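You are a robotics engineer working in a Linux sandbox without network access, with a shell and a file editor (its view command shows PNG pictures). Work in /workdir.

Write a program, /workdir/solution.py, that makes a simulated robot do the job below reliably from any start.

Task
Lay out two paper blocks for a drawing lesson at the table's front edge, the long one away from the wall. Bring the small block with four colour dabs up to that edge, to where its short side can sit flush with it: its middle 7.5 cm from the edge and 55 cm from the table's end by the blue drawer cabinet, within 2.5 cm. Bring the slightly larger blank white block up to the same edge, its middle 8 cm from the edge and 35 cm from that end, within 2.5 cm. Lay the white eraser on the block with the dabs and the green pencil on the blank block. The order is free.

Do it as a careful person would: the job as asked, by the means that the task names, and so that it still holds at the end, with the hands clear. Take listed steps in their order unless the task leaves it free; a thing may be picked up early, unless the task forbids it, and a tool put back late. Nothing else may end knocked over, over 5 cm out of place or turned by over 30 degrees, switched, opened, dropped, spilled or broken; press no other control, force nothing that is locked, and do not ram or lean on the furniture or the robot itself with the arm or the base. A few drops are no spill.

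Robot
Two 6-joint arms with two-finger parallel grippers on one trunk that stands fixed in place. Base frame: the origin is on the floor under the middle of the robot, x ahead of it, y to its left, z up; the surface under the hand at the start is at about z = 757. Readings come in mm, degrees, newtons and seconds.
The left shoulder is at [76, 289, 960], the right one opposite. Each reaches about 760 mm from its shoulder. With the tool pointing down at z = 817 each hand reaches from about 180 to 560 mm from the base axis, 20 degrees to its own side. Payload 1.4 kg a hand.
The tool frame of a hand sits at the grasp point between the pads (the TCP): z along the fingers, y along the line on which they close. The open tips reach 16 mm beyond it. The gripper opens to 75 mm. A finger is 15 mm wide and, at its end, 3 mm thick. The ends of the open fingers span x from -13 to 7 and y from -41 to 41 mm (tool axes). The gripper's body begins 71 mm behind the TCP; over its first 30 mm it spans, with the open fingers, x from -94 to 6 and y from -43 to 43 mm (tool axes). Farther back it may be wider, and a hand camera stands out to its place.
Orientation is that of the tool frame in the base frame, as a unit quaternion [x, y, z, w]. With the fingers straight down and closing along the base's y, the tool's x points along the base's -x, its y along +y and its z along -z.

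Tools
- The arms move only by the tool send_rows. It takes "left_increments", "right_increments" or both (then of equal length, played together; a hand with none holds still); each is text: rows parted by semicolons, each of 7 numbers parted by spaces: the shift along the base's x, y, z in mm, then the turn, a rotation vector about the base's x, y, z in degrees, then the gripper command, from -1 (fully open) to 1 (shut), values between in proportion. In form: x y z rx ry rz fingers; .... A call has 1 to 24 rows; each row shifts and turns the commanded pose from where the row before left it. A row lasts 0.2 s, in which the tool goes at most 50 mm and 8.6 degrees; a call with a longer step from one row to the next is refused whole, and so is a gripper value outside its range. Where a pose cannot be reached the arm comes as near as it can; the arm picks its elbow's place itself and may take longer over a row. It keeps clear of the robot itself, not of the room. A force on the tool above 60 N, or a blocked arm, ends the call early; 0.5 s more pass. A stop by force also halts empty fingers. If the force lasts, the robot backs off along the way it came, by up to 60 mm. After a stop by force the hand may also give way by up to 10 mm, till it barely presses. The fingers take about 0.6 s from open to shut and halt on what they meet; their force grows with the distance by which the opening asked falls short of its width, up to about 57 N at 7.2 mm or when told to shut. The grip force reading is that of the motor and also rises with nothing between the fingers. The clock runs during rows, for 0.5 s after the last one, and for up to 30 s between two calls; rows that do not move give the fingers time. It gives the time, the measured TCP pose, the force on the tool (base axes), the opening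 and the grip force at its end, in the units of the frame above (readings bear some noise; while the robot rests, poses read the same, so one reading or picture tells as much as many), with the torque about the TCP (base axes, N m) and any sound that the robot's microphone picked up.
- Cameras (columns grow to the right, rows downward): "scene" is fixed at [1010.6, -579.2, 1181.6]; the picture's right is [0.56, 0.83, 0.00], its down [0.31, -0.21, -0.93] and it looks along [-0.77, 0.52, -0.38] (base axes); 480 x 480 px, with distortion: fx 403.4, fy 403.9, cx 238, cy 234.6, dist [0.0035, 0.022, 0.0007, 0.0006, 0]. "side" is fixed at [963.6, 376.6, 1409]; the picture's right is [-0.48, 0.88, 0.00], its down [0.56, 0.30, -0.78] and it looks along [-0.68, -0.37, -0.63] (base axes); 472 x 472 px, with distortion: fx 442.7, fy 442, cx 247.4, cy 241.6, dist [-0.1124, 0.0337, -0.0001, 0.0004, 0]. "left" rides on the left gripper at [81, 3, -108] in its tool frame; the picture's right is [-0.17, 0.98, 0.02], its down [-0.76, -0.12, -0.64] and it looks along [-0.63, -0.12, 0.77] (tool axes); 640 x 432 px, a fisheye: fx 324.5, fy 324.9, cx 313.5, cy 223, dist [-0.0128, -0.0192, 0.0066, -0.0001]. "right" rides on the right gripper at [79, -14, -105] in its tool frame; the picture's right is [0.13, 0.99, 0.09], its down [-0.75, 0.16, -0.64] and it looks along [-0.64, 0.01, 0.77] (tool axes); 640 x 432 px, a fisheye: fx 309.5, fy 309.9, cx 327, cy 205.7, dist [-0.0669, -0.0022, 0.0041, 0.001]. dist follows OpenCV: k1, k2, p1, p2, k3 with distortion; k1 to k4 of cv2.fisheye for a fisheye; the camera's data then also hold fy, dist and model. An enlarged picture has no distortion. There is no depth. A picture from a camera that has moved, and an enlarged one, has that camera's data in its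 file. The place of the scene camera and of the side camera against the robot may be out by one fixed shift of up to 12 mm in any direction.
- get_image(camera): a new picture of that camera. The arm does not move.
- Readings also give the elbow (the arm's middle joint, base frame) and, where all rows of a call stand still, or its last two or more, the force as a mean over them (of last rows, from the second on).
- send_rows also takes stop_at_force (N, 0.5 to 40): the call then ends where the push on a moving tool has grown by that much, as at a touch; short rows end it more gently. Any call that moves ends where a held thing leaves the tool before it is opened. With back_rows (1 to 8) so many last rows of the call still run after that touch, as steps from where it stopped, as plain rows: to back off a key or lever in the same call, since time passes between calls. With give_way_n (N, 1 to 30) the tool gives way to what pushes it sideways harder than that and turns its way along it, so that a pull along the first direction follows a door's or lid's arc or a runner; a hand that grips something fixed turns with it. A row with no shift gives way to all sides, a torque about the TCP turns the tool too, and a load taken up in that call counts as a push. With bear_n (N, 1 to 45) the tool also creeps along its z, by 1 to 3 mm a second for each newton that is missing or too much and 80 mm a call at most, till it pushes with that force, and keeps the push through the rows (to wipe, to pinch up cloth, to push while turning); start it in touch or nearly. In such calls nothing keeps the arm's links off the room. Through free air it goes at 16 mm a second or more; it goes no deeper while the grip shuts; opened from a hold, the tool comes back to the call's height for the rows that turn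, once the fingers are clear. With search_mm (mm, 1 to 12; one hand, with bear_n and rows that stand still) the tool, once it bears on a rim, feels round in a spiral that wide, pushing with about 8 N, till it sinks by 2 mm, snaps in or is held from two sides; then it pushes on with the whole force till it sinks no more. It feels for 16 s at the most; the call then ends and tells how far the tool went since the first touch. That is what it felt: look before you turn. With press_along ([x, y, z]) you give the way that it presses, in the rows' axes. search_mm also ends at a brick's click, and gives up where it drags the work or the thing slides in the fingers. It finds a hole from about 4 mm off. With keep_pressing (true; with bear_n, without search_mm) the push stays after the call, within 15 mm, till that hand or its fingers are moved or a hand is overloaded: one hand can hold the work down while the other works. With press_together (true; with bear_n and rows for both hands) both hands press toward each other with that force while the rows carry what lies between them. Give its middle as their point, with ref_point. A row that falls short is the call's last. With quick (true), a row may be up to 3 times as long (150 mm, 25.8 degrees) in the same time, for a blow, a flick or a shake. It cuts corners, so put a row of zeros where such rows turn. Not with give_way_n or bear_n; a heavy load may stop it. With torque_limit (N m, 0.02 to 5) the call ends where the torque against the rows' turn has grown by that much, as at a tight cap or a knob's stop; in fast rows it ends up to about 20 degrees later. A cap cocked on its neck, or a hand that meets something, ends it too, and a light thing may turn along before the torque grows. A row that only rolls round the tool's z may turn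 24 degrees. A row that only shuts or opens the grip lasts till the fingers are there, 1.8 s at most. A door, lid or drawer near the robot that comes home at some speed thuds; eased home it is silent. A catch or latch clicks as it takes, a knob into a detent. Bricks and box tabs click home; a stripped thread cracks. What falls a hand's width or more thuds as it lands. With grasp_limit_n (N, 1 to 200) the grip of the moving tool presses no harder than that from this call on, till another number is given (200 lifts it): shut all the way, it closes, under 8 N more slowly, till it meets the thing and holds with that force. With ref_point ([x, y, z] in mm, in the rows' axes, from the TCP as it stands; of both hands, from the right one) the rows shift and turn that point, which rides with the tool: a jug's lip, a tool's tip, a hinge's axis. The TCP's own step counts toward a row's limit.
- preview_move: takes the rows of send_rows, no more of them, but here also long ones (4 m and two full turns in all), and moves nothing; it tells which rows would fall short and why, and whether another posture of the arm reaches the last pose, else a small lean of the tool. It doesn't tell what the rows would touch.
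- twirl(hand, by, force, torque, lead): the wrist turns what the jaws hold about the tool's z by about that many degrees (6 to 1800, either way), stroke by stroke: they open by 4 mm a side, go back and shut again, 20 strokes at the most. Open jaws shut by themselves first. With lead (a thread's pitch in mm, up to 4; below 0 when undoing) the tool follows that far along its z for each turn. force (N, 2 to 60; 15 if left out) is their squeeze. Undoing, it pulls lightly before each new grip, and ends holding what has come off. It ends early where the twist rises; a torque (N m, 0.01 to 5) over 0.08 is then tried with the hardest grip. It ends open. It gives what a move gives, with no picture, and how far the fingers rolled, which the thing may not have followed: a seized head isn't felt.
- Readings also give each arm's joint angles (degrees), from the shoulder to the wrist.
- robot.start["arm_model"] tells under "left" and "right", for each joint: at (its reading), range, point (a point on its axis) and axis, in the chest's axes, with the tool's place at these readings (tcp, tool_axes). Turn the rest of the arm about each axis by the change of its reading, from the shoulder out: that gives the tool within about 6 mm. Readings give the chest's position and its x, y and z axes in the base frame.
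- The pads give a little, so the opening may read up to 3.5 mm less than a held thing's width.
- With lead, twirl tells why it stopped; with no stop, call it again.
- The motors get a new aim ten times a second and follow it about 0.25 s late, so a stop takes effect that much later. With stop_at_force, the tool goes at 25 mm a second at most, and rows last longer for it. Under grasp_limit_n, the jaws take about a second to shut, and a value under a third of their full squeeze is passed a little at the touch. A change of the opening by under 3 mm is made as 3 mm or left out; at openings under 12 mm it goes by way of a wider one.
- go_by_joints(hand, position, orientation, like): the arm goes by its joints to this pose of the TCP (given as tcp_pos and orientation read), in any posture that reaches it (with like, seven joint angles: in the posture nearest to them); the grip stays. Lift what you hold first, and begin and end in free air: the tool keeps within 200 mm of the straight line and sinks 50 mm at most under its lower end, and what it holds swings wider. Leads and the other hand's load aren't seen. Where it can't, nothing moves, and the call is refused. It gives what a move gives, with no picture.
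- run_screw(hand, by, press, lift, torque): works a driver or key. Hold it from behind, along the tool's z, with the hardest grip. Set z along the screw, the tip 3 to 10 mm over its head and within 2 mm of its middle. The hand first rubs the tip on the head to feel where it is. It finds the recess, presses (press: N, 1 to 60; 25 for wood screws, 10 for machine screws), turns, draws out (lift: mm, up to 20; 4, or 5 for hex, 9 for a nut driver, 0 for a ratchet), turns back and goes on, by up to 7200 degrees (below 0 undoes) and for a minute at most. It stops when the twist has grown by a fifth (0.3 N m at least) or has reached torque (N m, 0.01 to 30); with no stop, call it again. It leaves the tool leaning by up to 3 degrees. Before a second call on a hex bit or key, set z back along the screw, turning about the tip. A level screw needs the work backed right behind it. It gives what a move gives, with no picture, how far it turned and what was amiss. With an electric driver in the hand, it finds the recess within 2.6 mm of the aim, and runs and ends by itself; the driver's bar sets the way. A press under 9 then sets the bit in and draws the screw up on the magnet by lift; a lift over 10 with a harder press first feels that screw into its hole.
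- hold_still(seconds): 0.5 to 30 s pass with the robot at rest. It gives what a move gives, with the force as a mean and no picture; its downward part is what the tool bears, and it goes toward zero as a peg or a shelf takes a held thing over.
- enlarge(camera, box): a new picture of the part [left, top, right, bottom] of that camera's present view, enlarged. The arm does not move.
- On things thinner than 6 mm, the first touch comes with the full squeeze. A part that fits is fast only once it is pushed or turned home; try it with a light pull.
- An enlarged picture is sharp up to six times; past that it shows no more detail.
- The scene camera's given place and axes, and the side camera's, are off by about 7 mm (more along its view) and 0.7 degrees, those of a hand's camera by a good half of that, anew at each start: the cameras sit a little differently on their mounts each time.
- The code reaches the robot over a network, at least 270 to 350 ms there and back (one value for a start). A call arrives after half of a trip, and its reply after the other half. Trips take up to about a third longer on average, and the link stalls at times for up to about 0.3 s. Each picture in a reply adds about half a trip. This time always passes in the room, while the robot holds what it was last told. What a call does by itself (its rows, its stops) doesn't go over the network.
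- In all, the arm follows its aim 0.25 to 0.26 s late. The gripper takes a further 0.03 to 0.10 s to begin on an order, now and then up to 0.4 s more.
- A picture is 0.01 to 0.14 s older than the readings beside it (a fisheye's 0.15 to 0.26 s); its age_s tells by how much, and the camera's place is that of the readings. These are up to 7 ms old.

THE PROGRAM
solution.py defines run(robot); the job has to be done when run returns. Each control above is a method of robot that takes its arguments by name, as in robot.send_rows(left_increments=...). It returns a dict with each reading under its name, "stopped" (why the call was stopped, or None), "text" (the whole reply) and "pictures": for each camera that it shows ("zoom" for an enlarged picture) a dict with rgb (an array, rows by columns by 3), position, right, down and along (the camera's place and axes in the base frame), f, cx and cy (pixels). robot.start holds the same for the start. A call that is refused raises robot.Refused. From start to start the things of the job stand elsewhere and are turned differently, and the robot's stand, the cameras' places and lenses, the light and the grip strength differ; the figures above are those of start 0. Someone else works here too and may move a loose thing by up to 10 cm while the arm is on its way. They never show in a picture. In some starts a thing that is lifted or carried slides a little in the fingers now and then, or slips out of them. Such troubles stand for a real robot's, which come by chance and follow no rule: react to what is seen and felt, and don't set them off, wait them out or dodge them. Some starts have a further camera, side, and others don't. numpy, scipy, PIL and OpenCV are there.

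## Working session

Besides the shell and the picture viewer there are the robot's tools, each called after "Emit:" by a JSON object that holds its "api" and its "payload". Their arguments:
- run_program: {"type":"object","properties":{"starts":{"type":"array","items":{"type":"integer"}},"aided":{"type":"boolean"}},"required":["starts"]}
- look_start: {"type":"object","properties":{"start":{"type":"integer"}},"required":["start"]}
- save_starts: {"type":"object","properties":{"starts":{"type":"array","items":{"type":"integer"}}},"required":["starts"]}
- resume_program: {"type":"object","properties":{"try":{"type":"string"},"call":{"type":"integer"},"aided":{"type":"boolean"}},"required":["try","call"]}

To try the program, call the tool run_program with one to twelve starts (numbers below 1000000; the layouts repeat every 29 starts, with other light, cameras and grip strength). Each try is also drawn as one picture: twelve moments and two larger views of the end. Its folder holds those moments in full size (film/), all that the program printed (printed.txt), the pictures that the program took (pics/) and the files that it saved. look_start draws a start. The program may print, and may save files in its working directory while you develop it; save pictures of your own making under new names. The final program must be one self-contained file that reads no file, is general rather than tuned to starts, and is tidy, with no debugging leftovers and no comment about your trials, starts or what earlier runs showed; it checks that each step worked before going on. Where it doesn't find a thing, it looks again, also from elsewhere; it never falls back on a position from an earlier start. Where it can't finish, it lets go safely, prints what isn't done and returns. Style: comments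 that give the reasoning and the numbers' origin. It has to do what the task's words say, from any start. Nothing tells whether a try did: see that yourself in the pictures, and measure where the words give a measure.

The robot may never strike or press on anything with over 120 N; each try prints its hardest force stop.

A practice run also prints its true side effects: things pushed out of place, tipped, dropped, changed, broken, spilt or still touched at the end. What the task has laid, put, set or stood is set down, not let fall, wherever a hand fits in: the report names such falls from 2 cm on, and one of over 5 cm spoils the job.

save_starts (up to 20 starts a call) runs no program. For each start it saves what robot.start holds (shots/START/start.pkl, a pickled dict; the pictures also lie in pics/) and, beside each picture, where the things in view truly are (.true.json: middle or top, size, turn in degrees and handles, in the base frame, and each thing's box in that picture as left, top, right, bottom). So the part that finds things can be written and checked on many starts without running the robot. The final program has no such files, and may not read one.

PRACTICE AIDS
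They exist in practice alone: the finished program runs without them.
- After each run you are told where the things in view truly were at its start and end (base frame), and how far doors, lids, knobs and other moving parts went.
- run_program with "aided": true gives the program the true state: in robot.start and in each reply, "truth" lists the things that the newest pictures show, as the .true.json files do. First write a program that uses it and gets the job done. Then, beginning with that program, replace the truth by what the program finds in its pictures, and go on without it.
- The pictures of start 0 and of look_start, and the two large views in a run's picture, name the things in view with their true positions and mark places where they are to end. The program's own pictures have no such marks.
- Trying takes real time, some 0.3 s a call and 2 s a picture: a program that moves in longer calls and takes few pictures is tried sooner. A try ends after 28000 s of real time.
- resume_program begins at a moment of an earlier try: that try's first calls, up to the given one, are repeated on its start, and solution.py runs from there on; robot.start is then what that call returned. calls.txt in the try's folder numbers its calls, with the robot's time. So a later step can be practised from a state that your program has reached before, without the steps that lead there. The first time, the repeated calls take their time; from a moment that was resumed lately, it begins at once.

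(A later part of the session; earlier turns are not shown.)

```bash
cd /workdir && ls && cat build.sh force.sh && wc -l src/*.py && cat src/a_head.py src/b_vision.py
```

```text
__pycache__
brief.py
build.sh
cand.py
clean.py
ed.py
ef.pkl
ef.py
ef2.py
exp2.py
exp3.py
exp_head.py
fake.py
feat.pkl
feat.py
feat2.pkl
feat2.py
feat3.py
force.sh
geo.py
kin.py
lay29.py
mkdata.py
mont.py
pics
replay.py
ro.py
rp.py
runs
score.py
shots
show.py
slip.py
solution.py
src
start0
t1.py
t10.py
t2.py
t3.py
t4.py
t5.py
t6.py
t7.py
t8.py
t9.py
truth.py
#!/bin/bash
# usage: build.sh [final]
cd /workdir; python3 - "$1" <<'P'
import sys
s='\n\n\n'.join(open(f'src/{n}.py').read().strip('\n') for n in('a_head','b_vision','c_world','d_hand','e_job'))+'\n'
open('clean.py','w').write(s)
open('solution.py','w').write(s+('' if sys.argv[1]=='final' else open('src/z_debug.py').read()))
P
python3 -m py_compile solution.py; awk 'length>100{print FILENAME": "FNR": too long"}' clean.py; wc -l clean.py
cd /workdir; ./build.sh; python3 - <<'P'
s=open('solution.py').read().replace('#FORCE','''_init = Job.__init__
def _i(s, r): _init(s, r); s.follows = dict.fromkeys(BLOCKS, False)
Job.__init__ = _i''')
open('solution.py','w').write(s)
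P
  162 src/a_head.py
  302 src/b_vision.py
  236 src/c_world.py
  139 src/d_hand.py
  414 src/e_job.py
   62 src/z_debug.py
 1315 total
"""Lay out two paper blocks at the table's front edge, with an eraser and a pencil on them.

The blocks are wider than the jaws, so each is slid under two spread fingertips. The eraser and
the pencil are then picked up and set down on them. The arms are soft and read some degrees
wrong, so heights are found by touch, and all hand pictures go into one least-squares fit of
the table, the blocks and each arm's errors. Lengths are in mm, angles in degrees.
"""
from collections import namedtuple
from itertools import takewhile

import cv2
import numpy as np
from scipy.ndimage import gaussian_filter, map_coordinates
from scipy.spatial.transform import Rotation

BLANK, DABBED, ERASER, PENCIL = "blank block", "dabbed block", "eraser", "pencil"
BLOCKS = (BLANK, DABBED)
# Nominal length, width and height; the fit lets the blocks differ by some percent.
SIZE = {BLANK: (160, 120, 8), DABBED: (148, 105, 8), ERASER: (50, 21, 12), PENCIL: (171, 8, 7)}
PENCIL_GREEN = 153  # its length without the sharpened point
# From the task, in table axes: x from the front edge inward, y from the cabinet end to the left.
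GOAL = {BLANK: (80, -350), DABBED: (75, -550)}
LIES_ON = {PENCIL: BLANK, ERASER: DABBED}

FINGERTIP = np.array([0.0, 0.0, 16.0])  # from the TCP, tool axes
FULL_GAP = 75.0
POINTING_DOWN = np.diag([-1.0, 1.0, -1.0])
UP = np.array([0.0, 0.0, 1.0])

Place = namedtuple("Place", "xy yaw")  # a thing's middle and the direction of its long side


class Unfinished(Exception):
    """A step cannot be done."""


# ---------------------------------------------------------------------------------- geometry

def unit(v):
    return v / np.maximum(np.linalg.norm(v, axis=-1, keepdims=True), 1e-12)


def distance(a, b):
    return float(np.linalg.norm(np.subtract(a, b)))


def wrap(angle, period=180.0):
    return (angle + period / 2) % period - period / 2


def turn(vector):
    return Rotation.from_rotvec(vector, degrees=True).as_matrix()


def turn_between(start, end):
    return Rotation.from_matrix(end @ start.T).as_rotvec(degrees=True)


def axes(yaw):
    """Rows: the direction of this yaw and the one to its left."""
    c, s = np.cos(np.radians(yaw)), np.sin(np.radians(yaw))
    return np.array([[c, s], [-s, c]])


def heading(v):
    return np.degrees(np.arctan2(v[..., 1], v[..., 0]))


def to_base(place, local):
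    return place.xy + np.asarray(local, float) @ axes(place.yaw)


def to_local(place, xy):
    return (np.asarray(xy, float) - place.xy) @ axes(place.yaw).T


def at_height(xy, z):
    return np.concatenate([xy, np.full(np.shape(xy)[:-1] + (1,), float(z))], axis=-1)


def sides(place, size):
    """A rectangle's four sides as pairs of points, each with the inside to its left."""
    corners = to_base(place, np.array([[1, 1], [-1, 1], [-1, -1], [1, -1]]) * size[:2] / 2)
    return np.stack([corners, np.roll(corners, -1, axis=0)], axis=1)


def outside_by(place, size, xy):
    """How far points lie outside a rectangle; below 0 inside it."""
    return (np.abs(to_local(place, xy)) - np.array(size[:2]) / 2).max(axis=-1)


def area_points(place, size, spacing):
    steps = [np.linspace(-extent / 2, extent / 2, int(extent / spacing) + 2) for extent in size[:2]]
    return to_base(place, np.stack(np.meshgrid(*steps), axis=-1).reshape(-1, 2))


def alike(place, other, shift, angle):
    return (other is not None and distance(place.xy, other.xy) < shift
            and abs(wrap(place.yaw - other.yaw)) < angle)


def way_through(start, corner, end):
    """Places 15 mm apart on the way from start round a corner to end, turning evenly."""
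    points = np.array([start.xy, corner, end.xy])
    gone = np.r_[0, np.cumsum(np.linalg.norm(np.diff(points, axis=0), axis=1))]
    return [Place(np.array([np.interp(share * gone[-1], gone, axis) for axis in points.T]),
                  start.yaw + share * wrap(end.yaw - start.yaw))
            for share in np.linspace(0, 1, int(gone[-1] / 15) + 3)[1:]]


def carried(tip, rot, start, end, period=180.0):
    """The pose of a hand that goes along with a thing from one place to another."""
    spin = turn(wrap(end.yaw - start.yaw, period) * UP)
    return np.r_[end.xy, 0] + spin @ (tip - np.r_[start.xy, 0]), spin @ rot


def leanings(yaw, outward):
    """Orientations of this yaw, from upright to pointing outward, which lengthens the reach."""
    for lean in range(0, 40, 3):  # any further, and the camera nears the table
        yield turn(np.r_[-lean * axes(outward)[1], 0]) @ turn(yaw * UP) @ POINTING_DOWN


class Chain:
    """One arm's kinematics, from the model that the robot gives."""

    def __init__(self, start, side):
        model = start["arm_model"][side]
        chest, chest_axes = np.array(start["chest position"]), np.array(start["chest axes"])
        self.real = np.linalg.norm(model["axis"], axis=1) > 0  # one listed joint is a dummy
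        self.rest = np.array(model["at"])[self.real]
        self.limits = np.array(model["range"])[self.real].T
        self.points = chest + np.array(model["point"])[self.real] @ chest_axes
        self.axes = unit(np.array(model["axis"])[self.real] @ chest_axes)
        self.tcp = chest + np.array(model["tcp"]) @ chest_axes
        self.tool = (np.array(model["tool_axes"]) @ chest_axes).T

    def forward(self, joints):
        """The TCP, the tool's axes, and their change per degree of each joint."""
        rot, shift, lines = np.eye(3), np.zeros(3), []
        steps = turn(self.axes * (joints - self.rest)[:, None])
        for axis, point, step in zip(self.axes, self.points, steps):
            lines.append((rot @ axis, rot @ point + shift))
            shift = shift + rot @ (point - step @ point)
            rot = rot @ step
        tcp = rot @ self.tcp + shift
        axis, point = np.swapaxes(lines, 0, 1)
        return tcp, rot @ self.tool, np.hstack([np.radians(np.cross(axis, tcp - point)), axis]).T

    def inverse(self, tcp, rot, offsets, margin):
        """Readings, at least margin from their limits, that with offsets give a pose; or None."""
        joints = self.rest
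        for _ in range(30):
            now, now_rot, jacobian = self.forward(joints + offsets)
            error = np.r_[tcp - now, turn_between(now_rot, rot)]
            if np.abs(error).max() < 0.1:
                return joints
            step = np.linalg.solve(jacobian.T @ jacobian + 0.01 * np.eye(6), jacobian.T @ error)
            step *= min(1.0, 20 / np.abs(step).max())  # short steps keep the elbow up
            joints = np.clip(joints + step, self.limits[0] + margin, self.limits[1] - margin)
        return None


# ---------------------------------------------------------------------------------- pictures

def disc(radius):
    return cv2.getStructuringElement(cv2.MORPH_ELLIPSE, (2 * radius + 1, 2 * radius + 1))


def gripper_parts(gap):
    """Convex pieces, in tool axes, that cover the gripper in its own camera's picture."""
    parts = [[(x, y, z) for x in (-94, 6) for y in (-45, 45) for z in (-66, -130)]]
    tip = [(x, y, 16) for x in (-4, 4) for y in (0, 5)]
    neck = [(x, y, -8) for x in (-12, 6) for y in (0, 11)]
    root = [(6, 0, -66), (-7, 40, -52), (-40, 0, -66), (-40, 48, -66)]
    for sign in (1, -1):
        for piece in (tip + neck, neck + root):
            parts.append([(x, sign * (gap / 2 + y), z) for x, y, z in piece])
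    return [np.array(part, float) for part in parts]


class Picture:
    """A hand camera's fisheye picture, with its edge points as rays in the camera's axes."""

    def __init__(self, data, side, reading):
        self.side = side
        self.focal = np.array([data["f"], data["fy"]])
        self.centre = np.array([data["cx"], data["cy"]])
        self.lens = np.r_[np.asarray(data["dist"])[::-1], 1.0]
        self.joints = np.array(reading[f"{side}_joint angles"])
        tool = Rotation.from_quat(reading[f"{side}_orientation"]).as_matrix()
        self.given_position = np.array(data["position"], float)
        self.given_axes = np.array([data["right"], data["down"], data["along"]], float).T
        self.position, self.axes = self.given_position, self.given_axes  # set by the fit

        rgb = cv2.GaussianBlur(np.asarray(data["rgb"], np.float32), (0, 0), 1.0)
        self.free = self._free_area(rgb, np.array(reading[f"{side}_tcp_pos"]), tool,
                                    reading[f"{side}_finger_gap"])
        # The table is the bulk of what is bright; dividing by it removes light and colour cast.
        grey = rgb.mean(axis=2)
        bright = self.free & (grey > 0.75 * np.percentile(grey[self.free], 90))
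        self.colour = rgb / np.median(rgb[bright], axis=0)
        self._find_edges(bright)

    def _free_area(self, rgb, tcp, tool, gap):
        """Pixels that show neither the gripper nor the black rim round the lens's circle."""
        rows, columns = np.indices(rgb.shape[:2])
        radius = np.hypot(columns - self.centre[0], rows - self.centre[1])
        hidden = (radius > radius[rgb.max(axis=2) > 50].max() - 2).astype(np.uint8)
        for part in gripper_parts(gap):
            outline = cv2.convexHull(self.pixels(tcp + part @ tool.T).astype(np.int32))
            cv2.fillConvexPoly(hidden, outline, 1)
        return cv2.dilate(hidden, disc(9)) == 0  # 9 px: the mount's 4 mm at the fingertips

    def _find_edges(self, bright):
        # Paper is bluer than the table and the floor; green helps where blue is overexposed.
        level = np.log(0.4 * self.colour[..., 1] + 0.6 * self.colour[..., 2] + 0.3)
        du, dv = (cv2.Sobel(level, cv2.CV_32F, *order) / 8 for order in ((1, 0), (0, 1)))
        slope = np.hypot(du, dv)
        floor = max(0.003, 2.2 * np.median(slope[bright]))  # above the grain
        ridge = cv2.Canny((du * 1e4).astype(np.int16), (dv * 1e4).astype(np.int16),
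                          floor * 1e4, floor * 1.6e4, L2gradient=True)
        sharp = slope - cv2.blur(slope, (9, 9)) > 0.4 * floor  # unlike the hand's soft shadow
        v, u = np.nonzero((ridge > 0) & self.free & (sharp | (slope > 0.03)))
        pixel = np.c_[u, v].astype(float)
        to_bright = unit(np.c_[du[v, u], dv[v, u]])
        self.strength = slope[v, u]
        before, after = (map_coordinates(slope, (pixel + step * to_bright).T[::-1], order=1,
                                         mode="nearest") for step in (-1, 1))
        bend = np.maximum(2 * self.strength - before - after, 1e-6)
        pixel += np.clip((after - before) / (2 * bend), -0.7, 0.7)[:, None] * to_bright
        self.edge_rays = self.rays(pixel)
        self.edge_rays_along = self.rays(pixel + to_bright[:, ::-1] * (-1, 1))
        # The table's top is wide and bright; its front face is a dimmer, narrow strip.
        top = cv2.morphologyEx(((self.colour.min(axis=2) > 0.7) & (slope < 0.03)).astype(np.uint8),
                               cv2.MORPH_OPEN, disc(6))
        self.bounds_top = self.sample(top, pixel + 6 * to_bright) > 0

    def rays(self, pixel):
        flat = (pixel - self.centre) / self.focal
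        bent = np.linalg.norm(flat, axis=-1, keepdims=True)
        angle = bent
        for _ in range(8):
            angle = bent / np.polyval(self.lens, angle ** 2)
        return np.concatenate([unit(flat) * np.sin(angle), np.cos(angle)], axis=-1)

    def pixels(self, points):
        ray = unit((points - self.position) @ self.axes)
        angle = np.minimum(np.arccos(np.clip(ray[..., 2:], -1, 1)), 1.5)  # beyond: out of view
        bent = angle * np.polyval(self.lens, angle ** 2)
        return self.centre + self.focal * unit(ray[..., :2]) * bent

    def on_plane(self, rays, z):
        """Where rays meet the level plane at z; those that miss it end far away."""
        way = rays @ self.axes.T
        length = (self.position[2] - z) / np.maximum(-way[..., 2:], 0.02)
        return self.position[:2] + way[..., :2] * length

    def edges_on_plane(self, z):
        """The edge points at z, and their directions with the brighter side to the left."""
        points = self.on_plane(self.edge_rays, z)
        return points, unit(self.on_plane(self.edge_rays_along, z) - points)

    @staticmethod
    def sample(image, pixel):
        """The image's values at pixels; 0 beyond its borders."""
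        u, v = np.moveaxis(np.rint(pixel).astype(int), -1, 0)
        within = (u >= 0) & (v >= 0) & (u < image.shape[1]) & (v < image.shape[0])
        values = image[v * within, u * within]
        return values * (within if image.ndim == 2 else within[..., None])

    def shows(self, xy, z):
        return self.sample(self.free, self.pixels(at_height(xy, z)))

    def colours(self, xy, z):
        """The colours at those of the points that are in view."""
        return self.sample(self.colour, self.pixels(at_height(xy[self.shows(xy, z)], z)))

    def slant(self, xy, z):
        """How far from straight down a point is seen."""
        return np.degrees(np.arctan2(distance(xy, self.position[:2]), self.position[2] - z))


def find_line(picture, segment, z, reach, slant, allowed=True):
    """The best straight edge within reach and slant of a segment, bright side to its left.

    Gives the rays to its two ends and its number of edge points, or None.
    """
    points, directions = picture.edges_on_plane(z)
    frame = Place(segment[0], heading(segment[1] - segment[0]))
    along, across = to_local(frame, points).T
    near = (allowed & (np.abs(across) < reach) & (along > 0) & (along < distance(*segment))
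            & (np.abs(wrap(heading(directions) - frame.yaw, 360)) < slant + 20))
    if near.sum() < 12:
        return None
    rays, points, along = picture.edge_rays[near], points[near], along[near]
    # The rays to a straight edge lie in one plane, however wrong the camera's pose is.
    first, second = np.random.default_rng(0).integers(len(rays), size=(2, 300))
    fair = ((np.abs(wrap(heading(points[first] - points[second]) - frame.yaw)) < slant)
            & (first != second))
    if not fair.any():
        return None
    planes = unit(np.cross(rays[first[fair]], rays[second[fair]]))
    members = np.abs(planes @ rays.T) * picture.focal[0] < 1.0
    best = members[np.argmax(members @ np.sqrt(picture.strength[near]))]
    if best.sum() < 12:
        return None
    plane = np.linalg.svd(rays[best], full_matrices=False)[2][2]
    ordered = rays[best][np.argsort(along[best])]
    ends = ordered[[len(ordered) // 8, -1 - len(ordered) // 8]]
    return unit(ends - np.outer(ends @ plane, plane)), int(best.sum())


def may_lie(xy, known, table):
    """Whether points are on the table's front part, and near a thing's known place if any."""
    inward, leftward = np.moveaxis(to_local(table, xy), -1, 0)
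    # Someone may move a thing by 10 cm; the rest is for the errors of two sightings.
    near = known is None or np.linalg.norm(xy - known.xy, axis=-1) < 140
    return near & (inward > -10) & (inward < 400) & (leftward > -1150) & (leftward < 10)


def find_rectangles(picture, size, z, cell, known, table):
    """The five best places on the table of a bright rectangle with its top at z.

    Gives (score, place) pairs. An outline seen whole scores 1, a hidden part adds nothing, and
    a missing edge or one that runs on past a corner takes from the score.
    """
    half, rim = int((picture.position[2] - z + 150) / cell), int(size[0] / cell) + 2
    steps = np.arange(-half - rim, half + rim + 1) * cell
    grid = picture.position[:2] + np.stack(np.meshgrid(steps, steps, indexing="ij"), axis=-1)
    yaws = np.linspace(-90, 90, int(1.2 * size[0] / cell), endpoint=False)
    in_view = picture.shows(grid, z).astype(np.float32)
    points, directions = picture.edges_on_plane(z)
    index = np.rint((points - grid[0, 0]) / cell).astype(int)
    (inward, along), headings = to_local(table, points).T, heading(directions)
    # The floor's grain would match anything. The table's own edge may stand for a flush block's
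    # side and run on past it, but not where a true side shows just behind it.
    behind = ((inward > 9) & (inward < 40) & (picture.strength > 0.03)
              & (np.abs(wrap(headings - table.yaw + 90, 360)) < 18))
    usable = (((index >= 0) & (index < in_view.shape)).all(axis=1)
              & (picture.bounds_top | (inward > 0))
              & ((inward > 5) | ~np.isin(along // 5, along[behind] // 5)))
    index, headings = index[usable], headings[usable]
    clear_of_edge = to_local(table, grid)[..., 0] > 14

    def edge_map(direction):
        hits = np.zeros_like(in_view)
        hits[tuple(index[np.abs(wrap(headings - direction, 360)) < 18].T)] = 1
        return cv2.dilate(hits, np.ones((3, 3))) * in_view

    def total(image, side, shares):
        offsets = np.rint((side[0] + np.outer(shares, side[1] - side[0])) / cell).astype(int) + rim
        return sum(image[i:i + 2 * half + 1, j:j + 2 * half + 1] for i, j in offsets)

    scores = []
    for yaw in yaws:
        score = 0
        for side in sides(Place(np.zeros(2), yaw), size):
            hits = edge_map(heading(side[1] - side[0]))
            score += total(1.5 * hits - 0.5 * in_view, side, np.linspace(0.12, 0.88, 10)) / 40
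            score -= total(hits * clear_of_edge, side, (-0.3, -0.22, 1.22, 1.3)) / 25
        scores.append(score)
    scores, grid, found = np.array(scores), grid[rim:-rim, rim:-rim], []
    # The widened edges give each peak a flat top; smoothing finds its middle.
    smooth = gaussian_filter(scores, 1.0, mode=("wrap", "nearest", "nearest"))
    if known:  # a head start, so that a half hidden thing is not crowded out
        smooth[:, np.linalg.norm(grid - known.xy, axis=-1) < 25] += 0.15
    ruled_out = ~may_lie(grid, known, table)
    smooth[:, ruled_out] = scores[:, ruled_out] = -1
    for _ in range(5):
        peak = np.unravel_index(np.argmax(smooth), smooth.shape)
        found.append((float(scores[peak]), Place(grid[peak[1:]], float(yaws[peak[0]]))))
        smooth[:, np.linalg.norm(grid - grid[peak[1:]], axis=-1) < 0.6 * size[1]] = -1
    return found


def find_blocks(picture, name, z, known, table):
    """Likely places of a block with its top at z, the best first.

    Where the block is known to be, a part of its outline will do. The farther from there, the
    better it must show, to tell it from the other block and from the open sketchbook.
    """
    for score, place in find_rectangles(picture, SIZE[name], z, 4.0, known, table):
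        inner = area_points(place, np.subtract(SIZE[name], 16), 3)
        red, _, blue = picture.colours(inner, z).T
        if score < 0.25 or len(red) == 0 or np.median(blue) < 0.4:
            continue
        # The red and yellow dabs cover about 3 % of the top; a painted page has far more.
        painted = np.mean((blue < 0.8 * red) & (red > 0.75 * np.median(red)))
        nearby = alike(place, known, 130, 35)
        if name == DABBED:
            clear = 0.008 < painted < 0.08 and score > (0.4 if nearby else 0.5)
        else:
            clear = painted < 0.008 and score * len(red) / len(inner) > (0.4 if nearby else 0.58)
        if alike(place, known, 30, 20) or (clear and picture.slant(place.xy, z) < 55):
            yield place


def find_eraser(picture, z, known, table):
    """The place of the best whitish box on the surface at z, flat or on its side; or None."""
    length, width, height = SIZE[ERASER]
    found = []
    for size, handicap in (((length, width, height), 0.0), ((length, height, width), 0.15)):
        level = z + size[2]
        for score, place in find_rectangles(picture, size, level, 2.0, known, table):
            points = area_points(place, np.add(size, 70), 2)
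            out = outside_by(place, size, points)
            top, rim, around = (picture.colours(points[zone], level)
                                for zone in (out < -3, (out > 1) & (out < 6), out > 20))
            if min(len(top), len(rim), len(around)) == 0 or picture.slant(place.xy, z) > 60:
                continue
            ground = np.median(around, axis=0)
            red, _, blue = np.median(top, axis=0) / ground
            plain = np.mean(around.min(axis=1) > np.maximum(0.8 * around.max(axis=1), 0.45))
            # Unlike a stain or a piece of tape it has shaded sides, unlike a painting an even top.
            raised = np.percentile(rim.mean(axis=1), 20) < 0.85 * ground.mean()
            even = np.percentile(top[:, 2], 20) > 0.8 * np.percentile(top[:, 2], 80)
            creamy = blue < 0.985 * red
            merit = score - handicap + 0.15 * creamy + 0.2 * alike(place, known, 25, 25)
            if merit > 0.72 and raised and even and plain > 0.6 and blue > max(0.6, 0.85 * red):
                found.append((merit, place))
    return max(found, key=lambda entry: entry[0])[1] if found else None


def find_pencil(picture, z, known, table):
    """The place of a thin green rod on the surface at z, or None."""
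    z += SIZE[PENCIL][2] / 2
    red, green, blue = np.moveaxis(picture.colour, -1, 0)
    mask = picture.free & (green > 1.1 * red + 0.015) & (green > 1.01 * blue) & (green < 0.75)
    v, u = np.nonzero(mask)
    points = picture.on_plane(picture.rays(np.c_[u, v]), z)
    labels = cv2.connectedComponents(cv2.dilate(mask.astype(np.uint8), disc(2)))[1][v, u]
    found = []
    for label in np.flatnonzero(np.bincount(labels) >= 60):
        blob = points[labels == label]
        middle = blob.mean(axis=0)
        rod = Place(middle, heading(np.linalg.svd(blob - middle, full_matrices=False)[2][0]))
        along, across = to_local(rod, blob).T
        if (across.std() > 4.5 or np.ptp(along) < 40 or not may_lie(middle, known, table)
                or picture.slant(middle, z) > 65):
            continue
        # The lettering breaks the green, so the rod is followed as far as it is dark.
        steps = np.arange(-180, 181, 2.0)
        strip = to_base(rod, np.stack(np.meshgrid(steps, np.arange(-10, 11)), axis=-1))
        shade = picture.sample(red, picture.pixels(at_height(strip, z)))
        in_view = picture.shows(strip[10], z)
        dark = in_view & (shade[6:15].min(axis=0) < 0.62 * shade.max(axis=0))
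        breaks = np.r_[steps[0], steps[~dark], steps[-1]]
        ends = np.array([breaks[breaks < along.min()].max(initial=steps[0]),
                         breaks[breaks > along.max()].min(initial=steps[-1])])
        # An end counts only where the picture goes on beyond it.
        seen = picture.shows(to_base(rod, np.c_[ends + (-4, 4), (0, 0)]), z)
        expected = (known is not None and abs(to_local(rod, known.xy)[1]) < 25
                    and abs(wrap(rod.yaw - known.yaw)) < 20
                    and ends[0] - 20 < to_local(rod, known.xy)[0] < ends[1] + 20)
        if (0.75 if seen.all() else 0.5) < np.ptp(ends) / PENCIL_GREEN < 1.25 and seen.any():
            shift = (ends + (PENCIL_GREEN / 2, -PENCIL_GREEN / 2))[seen].mean()
        elif expected:
            shift = to_local(rod, known.xy)[0]
        else:
            continue
        found.append((len(along), Place(to_base(rod, (shift, 0)), wrap(rod.yaw))))
    return max(found, key=lambda entry: entry[0])[1] if found else None
```

```bash
cd /workdir && cat src/c_world.py src/d_hand.py
```

```text
# ----------------------------------------------------------------------------------- the fit

class Fit:
    """Unknowns with Gaussian priors, solved against measurements by robust least squares."""

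    def __init__(self):
        self.values, self.prior, self.spread = np.zeros(0), np.zeros(0), np.zeros(0)
        self.measurements = {}

    def unknowns(self, guess, spread):
        index = len(self.values) + np.arange(len(spread))
        guess = np.broadcast_to(guess, len(spread))
        self.values, self.prior = np.r_[self.values, guess], np.r_[self.prior, guess]
        self.spread = np.r_[self.spread, spread]
        return index

    def measure(self, key, index, misfit):
        """Add misfit(values), in standard deviations, which depends on the unknowns in index."""
        self.measurements[key] = {"index": index, "misfit": misfit, "at": np.inf}

    def solve(self):
        for leniency in (100, 30, 10, 4, 3, 3):  # outliers lose their weight step by step
            matrix = np.diag(self.spread ** -2.0)
            pull = (self.prior - self.values) / self.spread ** 2
            for entry in self.measurements.values():
                index = entry["index"]
                if np.abs(self.values[index] - entry["at"]).max() > 1.0:
                    self._linearise(entry)
                misfit = entry["value"] + entry["slopes"] @ (self.values[index] - entry["at"])
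                weighted = entry["slopes"].T / (1 + (misfit / leniency) ** 2)
                matrix[np.ix_(index, index)] += weighted @ entry["slopes"]
                pull[index] -= weighted @ misfit
            self.values = self.values + np.linalg.solve(matrix, pull)

    def _linearise(self, entry):
        entry["at"], entry["value"] = self.values[entry["index"]], entry["misfit"](self.values)
        columns = []
        for i in entry["index"]:
            nudged = self.values.copy()
            nudged[i] += 0.01
            columns.append((entry["misfit"](nudged) - entry["value"]) / 0.01)
        entry["slopes"] = np.array(columns).T


class World:
    """What is known of the table, the things on it and the errors of the arms' readings."""

    # The table's front edge and cabinet end in table axes, each with the top to its left.
    EDGES = np.array([[[0, 0], [0, -1300]], [[600, 0], [0, 0]]], float)
    # Spreads of the joints' lasting error and of their play; the light wrist joints make most
    # of the tool's 2 to 6 degrees.
    JOINT_ERROR = (1.0, 0.7, 0.7, 2.5, 2.5, 2.5)
    JOINT_PLAY = (0.2, 0.2, 0.2, 0.8, 0.8, 0.8)

    def __init__(self, start):
        self.fit = Fit()
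        # A loose first guess of the corner, yaw and height of a table that stands before the
        # robot; it only tells where to begin the search for the edges.
        self.table_index = self.fit.unknowns((270, 500, 0, 760), (100, 100, 10, 12))
        self.chains, self.arm_index, self.mount_index = {}, {}, {}
        for side in ("left", "right"):
            self.chains[side] = Chain(start, side)
            self.arm_index[side] = self.fit.unknowns(0, self.JOINT_ERROR)
            # A camera sits some 4 mm (most along its view) and 0.4 degrees off its given place.
            self.mount_index[side] = self.fit.unknowns(0, (2.2, 2.2, 4.5, 0.3, 0.3, 0.3))
        self.growth_index = {name: self.fit.unknowns(0, (1.5, 1.5)) for name in BLOCKS}
        self.block_index = {}  # x, y and yaw of each block since it last moved
        self.last_seen = {}  # places, in table axes, of things that are not in the fit
        self.play_index, self.lines = {}, {}  # by picture

    @property
    def table(self):
        return self._place(self.fit.values, self.table_index)

    @property
    def height(self):
        return self.fit.values[self.table_index[3]]

    @staticmethod
    def _place(values, index):
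        return Place(values[index[:2]], values[index[2]])

    def place(self, name):
        """Where a thing was last seen or left, or None."""
        if name in self.block_index:
            return self._place(self.fit.values, self.block_index[name])
        if name in self.last_seen:
            xy, yaw = self.last_seen[name]
            return Place(to_base(self.table, xy), yaw + self.table.yaw)
        return None

    def note(self, name, place):
        """A thing is about here now; earlier pictures no longer tell its place."""
        self.forget(name)
        self.last_seen[name] = Place(to_local(self.table, place.xy), place.yaw - self.table.yaw)

    def forget(self, name):
        self.block_index.pop(name, None)
        self.last_seen.pop(name, None)

    def surface(self, xy):
        """The height at a point of the table, or of the block that lies there."""
        for name in BLOCKS:
            if self.place(name) and outside_by(self.place(name), SIZE[name], xy) < 0:
                return self.height + SIZE[name][2]
        return self.height

    def clearance(self, xy, names):
        """How far points are from the nearest of these things; 100 at the most."""
        return np.min([np.full(np.shape(xy)[:-1], 100.0)] + [
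            outside_by(self.place(name), SIZE[name], xy) for name in names if self.place(name)], 0)

    def goal(self, block):
        return Place(to_base(self.table, GOAL[block]), self.table.yaw)

    def joint_errors(self, side):
        return self.fit.values[self.arm_index[side]]

    def feel(self, side, joints, z, thickness):
        """Add to the fit that fingertips, read at z, rest this high above the table."""
        chain, index = self.chains[side], np.r_[self.table_index[3], self.arm_index[side]]

        def tip_height(errors):
            tcp, rot, _ = chain.forward(joints + errors)
            return (tcp + rot @ FINGERTIP)[2]

        offset = z - tip_height(0) - thickness
        self.fit.measure(object(), index, lambda values: (  # play and bending make some 2.5 mm
            tip_height(values[index[1:]]) + offset - values[index[:1]]) / 2.5)

    def _camera(self, values, picture):
        chain, mount = self.chains[picture.side], values[self.mount_index[picture.side]]
        joints = picture.joints[chain.real]
        error = values[self.arm_index[picture.side]] + values[self.play_index[picture]]
        (read, read_rot, _), (tcp, rot, _) = chain.forward(joints), chain.forward(joints + error)
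        camera_axes = rot @ read_rot.T @ picture.given_axes
        return (tcp + rot @ read_rot.T @ (picture.given_position - read) + camera_axes @ mount[:3],
                camera_axes @ turn(mount[3:]))

    def _misfit(self, values, picture):
        """By how many pixels the ends of the lines in a picture miss their edges."""
        position, camera_axes = self._camera(values, picture)
        misses = [np.zeros(0)]
        for name, index, number, rays in self.lines[picture]:
            place, z = self._place(values, index), values[self.table_index[3]]
            if name in BLOCKS:
                size = SIZE[name][:2] + values[self.growth_index[name]]
                edge = at_height(sides(place, size)[number], z + SIZE[name][2])
            else:
                edge = at_height(to_base(place, self.EDGES[number]), z)
            misses.append(rays @ (unit(np.cross(*(edge - position))) @ camera_axes))
        return np.concatenate(misses) * picture.focal[0]

    def _refit(self, picture):
        index = [self.table_index, self.arm_index[picture.side], self.mount_index[picture.side],
                 self.play_index[picture], *self.growth_index.values(),
                 *(line[1] for line in self.lines[picture])]
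        while True:
            self.fit.measure(picture, np.unique(np.concatenate(index)),
                             lambda values: self._misfit(values, picture) / 0.6)
            self.fit.solve()
            misses = np.abs(self._misfit(self.fit.values, picture))
            if misses.max(initial=0) < 2.5:
                break
            del self.lines[picture][np.argmax(misses) // 2]  # it belongs to something else
        picture.position, picture.axes = self._camera(self.fit.values, picture)

    def see_table(self, picture, shift=20, doubt=1.5):
        """Fit a picture to the table's edges; gives the numbers of those that it shows.

        They are sought as far off as this shift and a camera turned by doubt would put them.
        """
        if picture not in self.play_index:
            self.play_index[picture] = self.fit.unknowns(0, self.JOINT_PLAY)
        picture.position, picture.axes = self._camera(self.fit.values, picture)
        # The table's edges are strong, and a block beside one must not pass for it.
        allowed = picture.bounds_top & (picture.strength > 0.03)
        points = picture.on_plane(picture.edge_rays, self.height)
        for name in BLOCKS:
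            if self.place(name) is not None:
                allowed &= outside_by(self.place(name), SIZE[name], points) > 25
        height = picture.position[2] - self.height
        squares = ((points - picture.position[:2]) ** 2).sum(axis=1)
        reach = shift + np.radians(doubt) * np.minimum(squares / height, 3500)
        self.lines[picture] = []
        for number, edge in enumerate(to_base(self.table, self.EDGES)):
            # From low beyond an edge, the top's face (some 30 mm) looks as wide as a top.
            beyond = max(0, (to_local(self.table, picture.position[:2]) * (-1, 1))[number])
            if picture.focal[0] * 30 * beyond / (beyond ** 2 + height ** 2) > 18:
                continue
            line = find_line(picture, edge, self.height, reach, 4 * doubt, allowed)
            if line and line[1] > 60:
                self.lines[picture].append(("table", self.table_index, number, line[0]))
        self._refit(picture)
        return [line[2] for line in self.lines[picture]]

    def see(self, picture, name):
        """Find a thing in a picture that is fitted to the table; tells whether it is there."""
        known = self.place(name)
        if name in BLOCKS:
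            places = find_blocks(picture, name, self.height + SIZE[name][2], known, self.table)
            # With its dabs hidden, the small block might pass for the blank one.
            return any(self._fit_block(picture, name, place) for place in places
                       if name == DABBED or self.clearance(place.xy, [DABBED]) > 0)
        find = find_eraser if name == ERASER else find_pencil
        place = find(picture, self.surface(known.xy) if known else self.height, known, self.table)
        if place:
            self.note(name, place)
        return place is not None

    def _fit_block(self, picture, name, place):
        """Add a block's sides to the fit; a long and a short one at least must hold there."""
        index, known = self.block_index.get(name), self.place(name)
        if known:
            place = Place(place.xy, known.yaw + wrap(place.yaw - known.yaw))
        lines = {number: find_line(picture, side, self.height + SIZE[name][2], 9, 8)
                 for number, side in enumerate(sides(place, SIZE[name]))}
        lines = {number: line[0] for number, line in lines.items() if line}
        if len({number % 2 for number in lines}) < 2:
            return False
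        # Within 30 mm it is taken as unmoved, which ties the pictures together, if that fits.
        unmoved = [index] if index is not None and alike(place, known, 30, 8) else []
        for index in unmoved + [None]:
            if index is None:
                index = self.fit.unknowns(np.r_[place.xy, place.yaw], (50, 50, 20))
            others = list(self.lines[picture])
            self.lines[picture] += [(name, index, *line) for line in lines.items()]
            self._refit(picture)
            kept = [line[2] for line in self.lines[picture] if line[1] is index]
            if (len({number % 2 for number in kept}) == 2
                    and len(self.lines[picture]) >= len(others) + len(lines) - 1):
                self.block_index[name] = index
                return True
            self.lines[picture] = others
            self._refit(picture)
        return False
# --------------------------------------------------------------------------------- the hands

class Hand:
    """One arm. Its poses are the true ones, by the fit, of the middle between the fingertips."""

    def __init__(self, robot, world, side):
        self.robot, self.world, self.side = robot, world, side
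        self.chain = world.chains[side]
        self.shoulder = self.chain.points[0, :2]
        self.reading = robot.start
        self.aim = self.read_pose  # the commanded TCP pose, which the soft arm trails
        self.gap = FULL_GAP
        self.load = None  # the thing in the jaws

    @property
    def read_pose(self):
        return (np.array(self.reading[f"{self.side}_tcp_pos"], float),
                Rotation.from_quat(self.reading[f"{self.side}_orientation"]).as_matrix())

    @property
    def joints(self):
        return np.array(self.reading[f"{self.side}_joint angles"])[self.chain.real]

    @property
    def pose(self):
        model, model_rot, _ = self.chain.forward(self.joints)
        true, true_rot, _ = self.chain.forward(self.joints + self.world.joint_errors(self.side))
        tcp, rot = self.read_pose
        rot = true_rot @ model_rot.T @ rot
        return tcp + true - model + rot @ FINGERTIP, rot

    @property
    def lag(self):
        """How far the tool is above its command; in touch, each mm presses with 0.5 to 1 N."""
        return self.read_pose[0][2] - self.aim[0][2]

    @property
    def holds(self):
        # The pencil, the thinnest load, may read 3.5 mm under its 7.
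        return self.load is not None and self.reading[f"{self.side}_finger_gap"] > 3

    def bearing(self, xy):
        return heading(xy[:2] - self.shoulder)

    def joints_for(self, tip, rot, margin):
        offsets = self.world.joint_errors(self.side)
        return self.chain.inverse(tip - rot @ FINGERTIP, rot, offsets, margin)

    def reaches(self, poses):
        return all(self.joints_for(tip, rot, 5) is not None for tip, rot in poses)

    def nudge(self, shift=(0, 0, 0), spin=(0, 0, 0), step=35, still=0):
        """Shift and turn the command, by step mm and 7 degrees a row at the most."""
        count = int(max(np.linalg.norm(shift) / step, np.linalg.norm(spin) / 7)) + 1
        count = min(count, 24 - still)
        fingers = 1 - 2 * self.gap / FULL_GAP
        rows = [np.r_[shift, spin] / count] * count + [np.zeros(6)] * still
        text = "; ".join(" ".join(f"{value:.3f}" for value in (*row, fingers)) for row in rows)
        # 20 N holds these light things many times over; empty jaws are quicker with no limit.
        self.reading = self.robot.send_rows(**{f"{self.side}_increments": text},
                                            grasp_limit_n=20 if self.load else 200)
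        stopped = self.reading["stopped"]
        if not stopped and "out of reach" not in self.reading["text"]:
            self.aim = (self.aim[0] + shift, turn(spin) @ self.aim[1])
            return True
        self.aim = self.read_pose  # the robot starts anew from where it got to
        if stopped and "left the tool" not in stopped:
            raise Unfinished(f"the {self.side} hand was stopped: {stopped}")
        return False

    def go(self, tip, rot, gap=None, step=35):
        """Move in a straight line through free air, and come to rest."""
        joints = self.joints_for(tip, rot, 1)
        if joints is None:
            raise Unfinished(f"a pose is out of the {self.side} hand's reach")
        tcp, rot, _ = self.chain.forward(joints)
        still = 1 if gap in (None, self.gap) else 4
        self.gap = self.gap if gap is None else gap
        for _ in range(2):
            if self.nudge(tcp - self.aim[0], turn_between(self.aim[1], rot), step, still):
                break
            self.check_load()

    def check_load(self):
        if self.load and not self.holds:
            raise Unfinished(f"the {self.load} is not in the jaws")

    def steer(self, tip, rot, rise, gain):
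        """Add a share of the tool's sideways and angular error to the command."""
        now, now_rot = self.pose
        error = tip - now - (rot - now_rot) @ FINGERTIP
        self.nudge(np.r_[gain * error[:2], rise], gain * turn_between(now_rot, rot), step=10)
        if distance(self.read_pose[0], self.aim[0]) > 80:  # some 25 N
            raise Unfinished(f"the {self.side} hand is stuck")

    def touch(self, tip, rot):
        """Come down until the fingertips, or what they hold, meet the surface at tip.

        The force reading is mostly friction, so the touch is told by the tool's staying behind.
        """
        self.go(tip + 20 * UP, rot, step=15)
        lags = []
        for _ in range(20):
            above = self.pose[0][2] - tip[2]
            self.steer(tip, rot, -4, 0.6 if above > 10 and len(lags) < 4 else 0)
            self.check_load()
            lags.append(self.lag)
            # Friction alone holds the arm back by up to 5 mm in two steps; high above the
            # surface it takes more to be sure.
            if len(lags) > 2 and lags[-1] - lags[-3] > 5 and (above < 8 or lags[-1] - lags[0] > 10):
                return
            if above < -25:
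                break
        raise Unfinished(f"the {self.side} hand met no surface")

    def feel(self, thickness):
        """Tell the fit that the fingertips rest this high above the table."""
        tcp, rot = self.read_pose
        self.world.feel(self.side, self.joints, (tcp + rot @ FINGERTIP)[2], thickness)

    def unload(self):
        """Take up the arm's spring, so that nothing is flicked or rubbed along."""
        tcp, rot = self.read_pose
        self.nudge(tcp - self.aim[0] - 6 * UP, turn_between(self.aim[1], rot), step=10)
        self.nudge(8 * UP)
        for _ in range(6):
            if self.read_pose[0][2] > tcp[2] + 1.5:
                break
            self.nudge(3 * UP)

    def set_gap(self, gap):
        self.gap = gap
        self.nudge(still=5)

    def picture(self):
        data = self.robot.get_image(camera=self.side)["pictures"][self.side]
        return Picture(data, self.side, self.reading)
```

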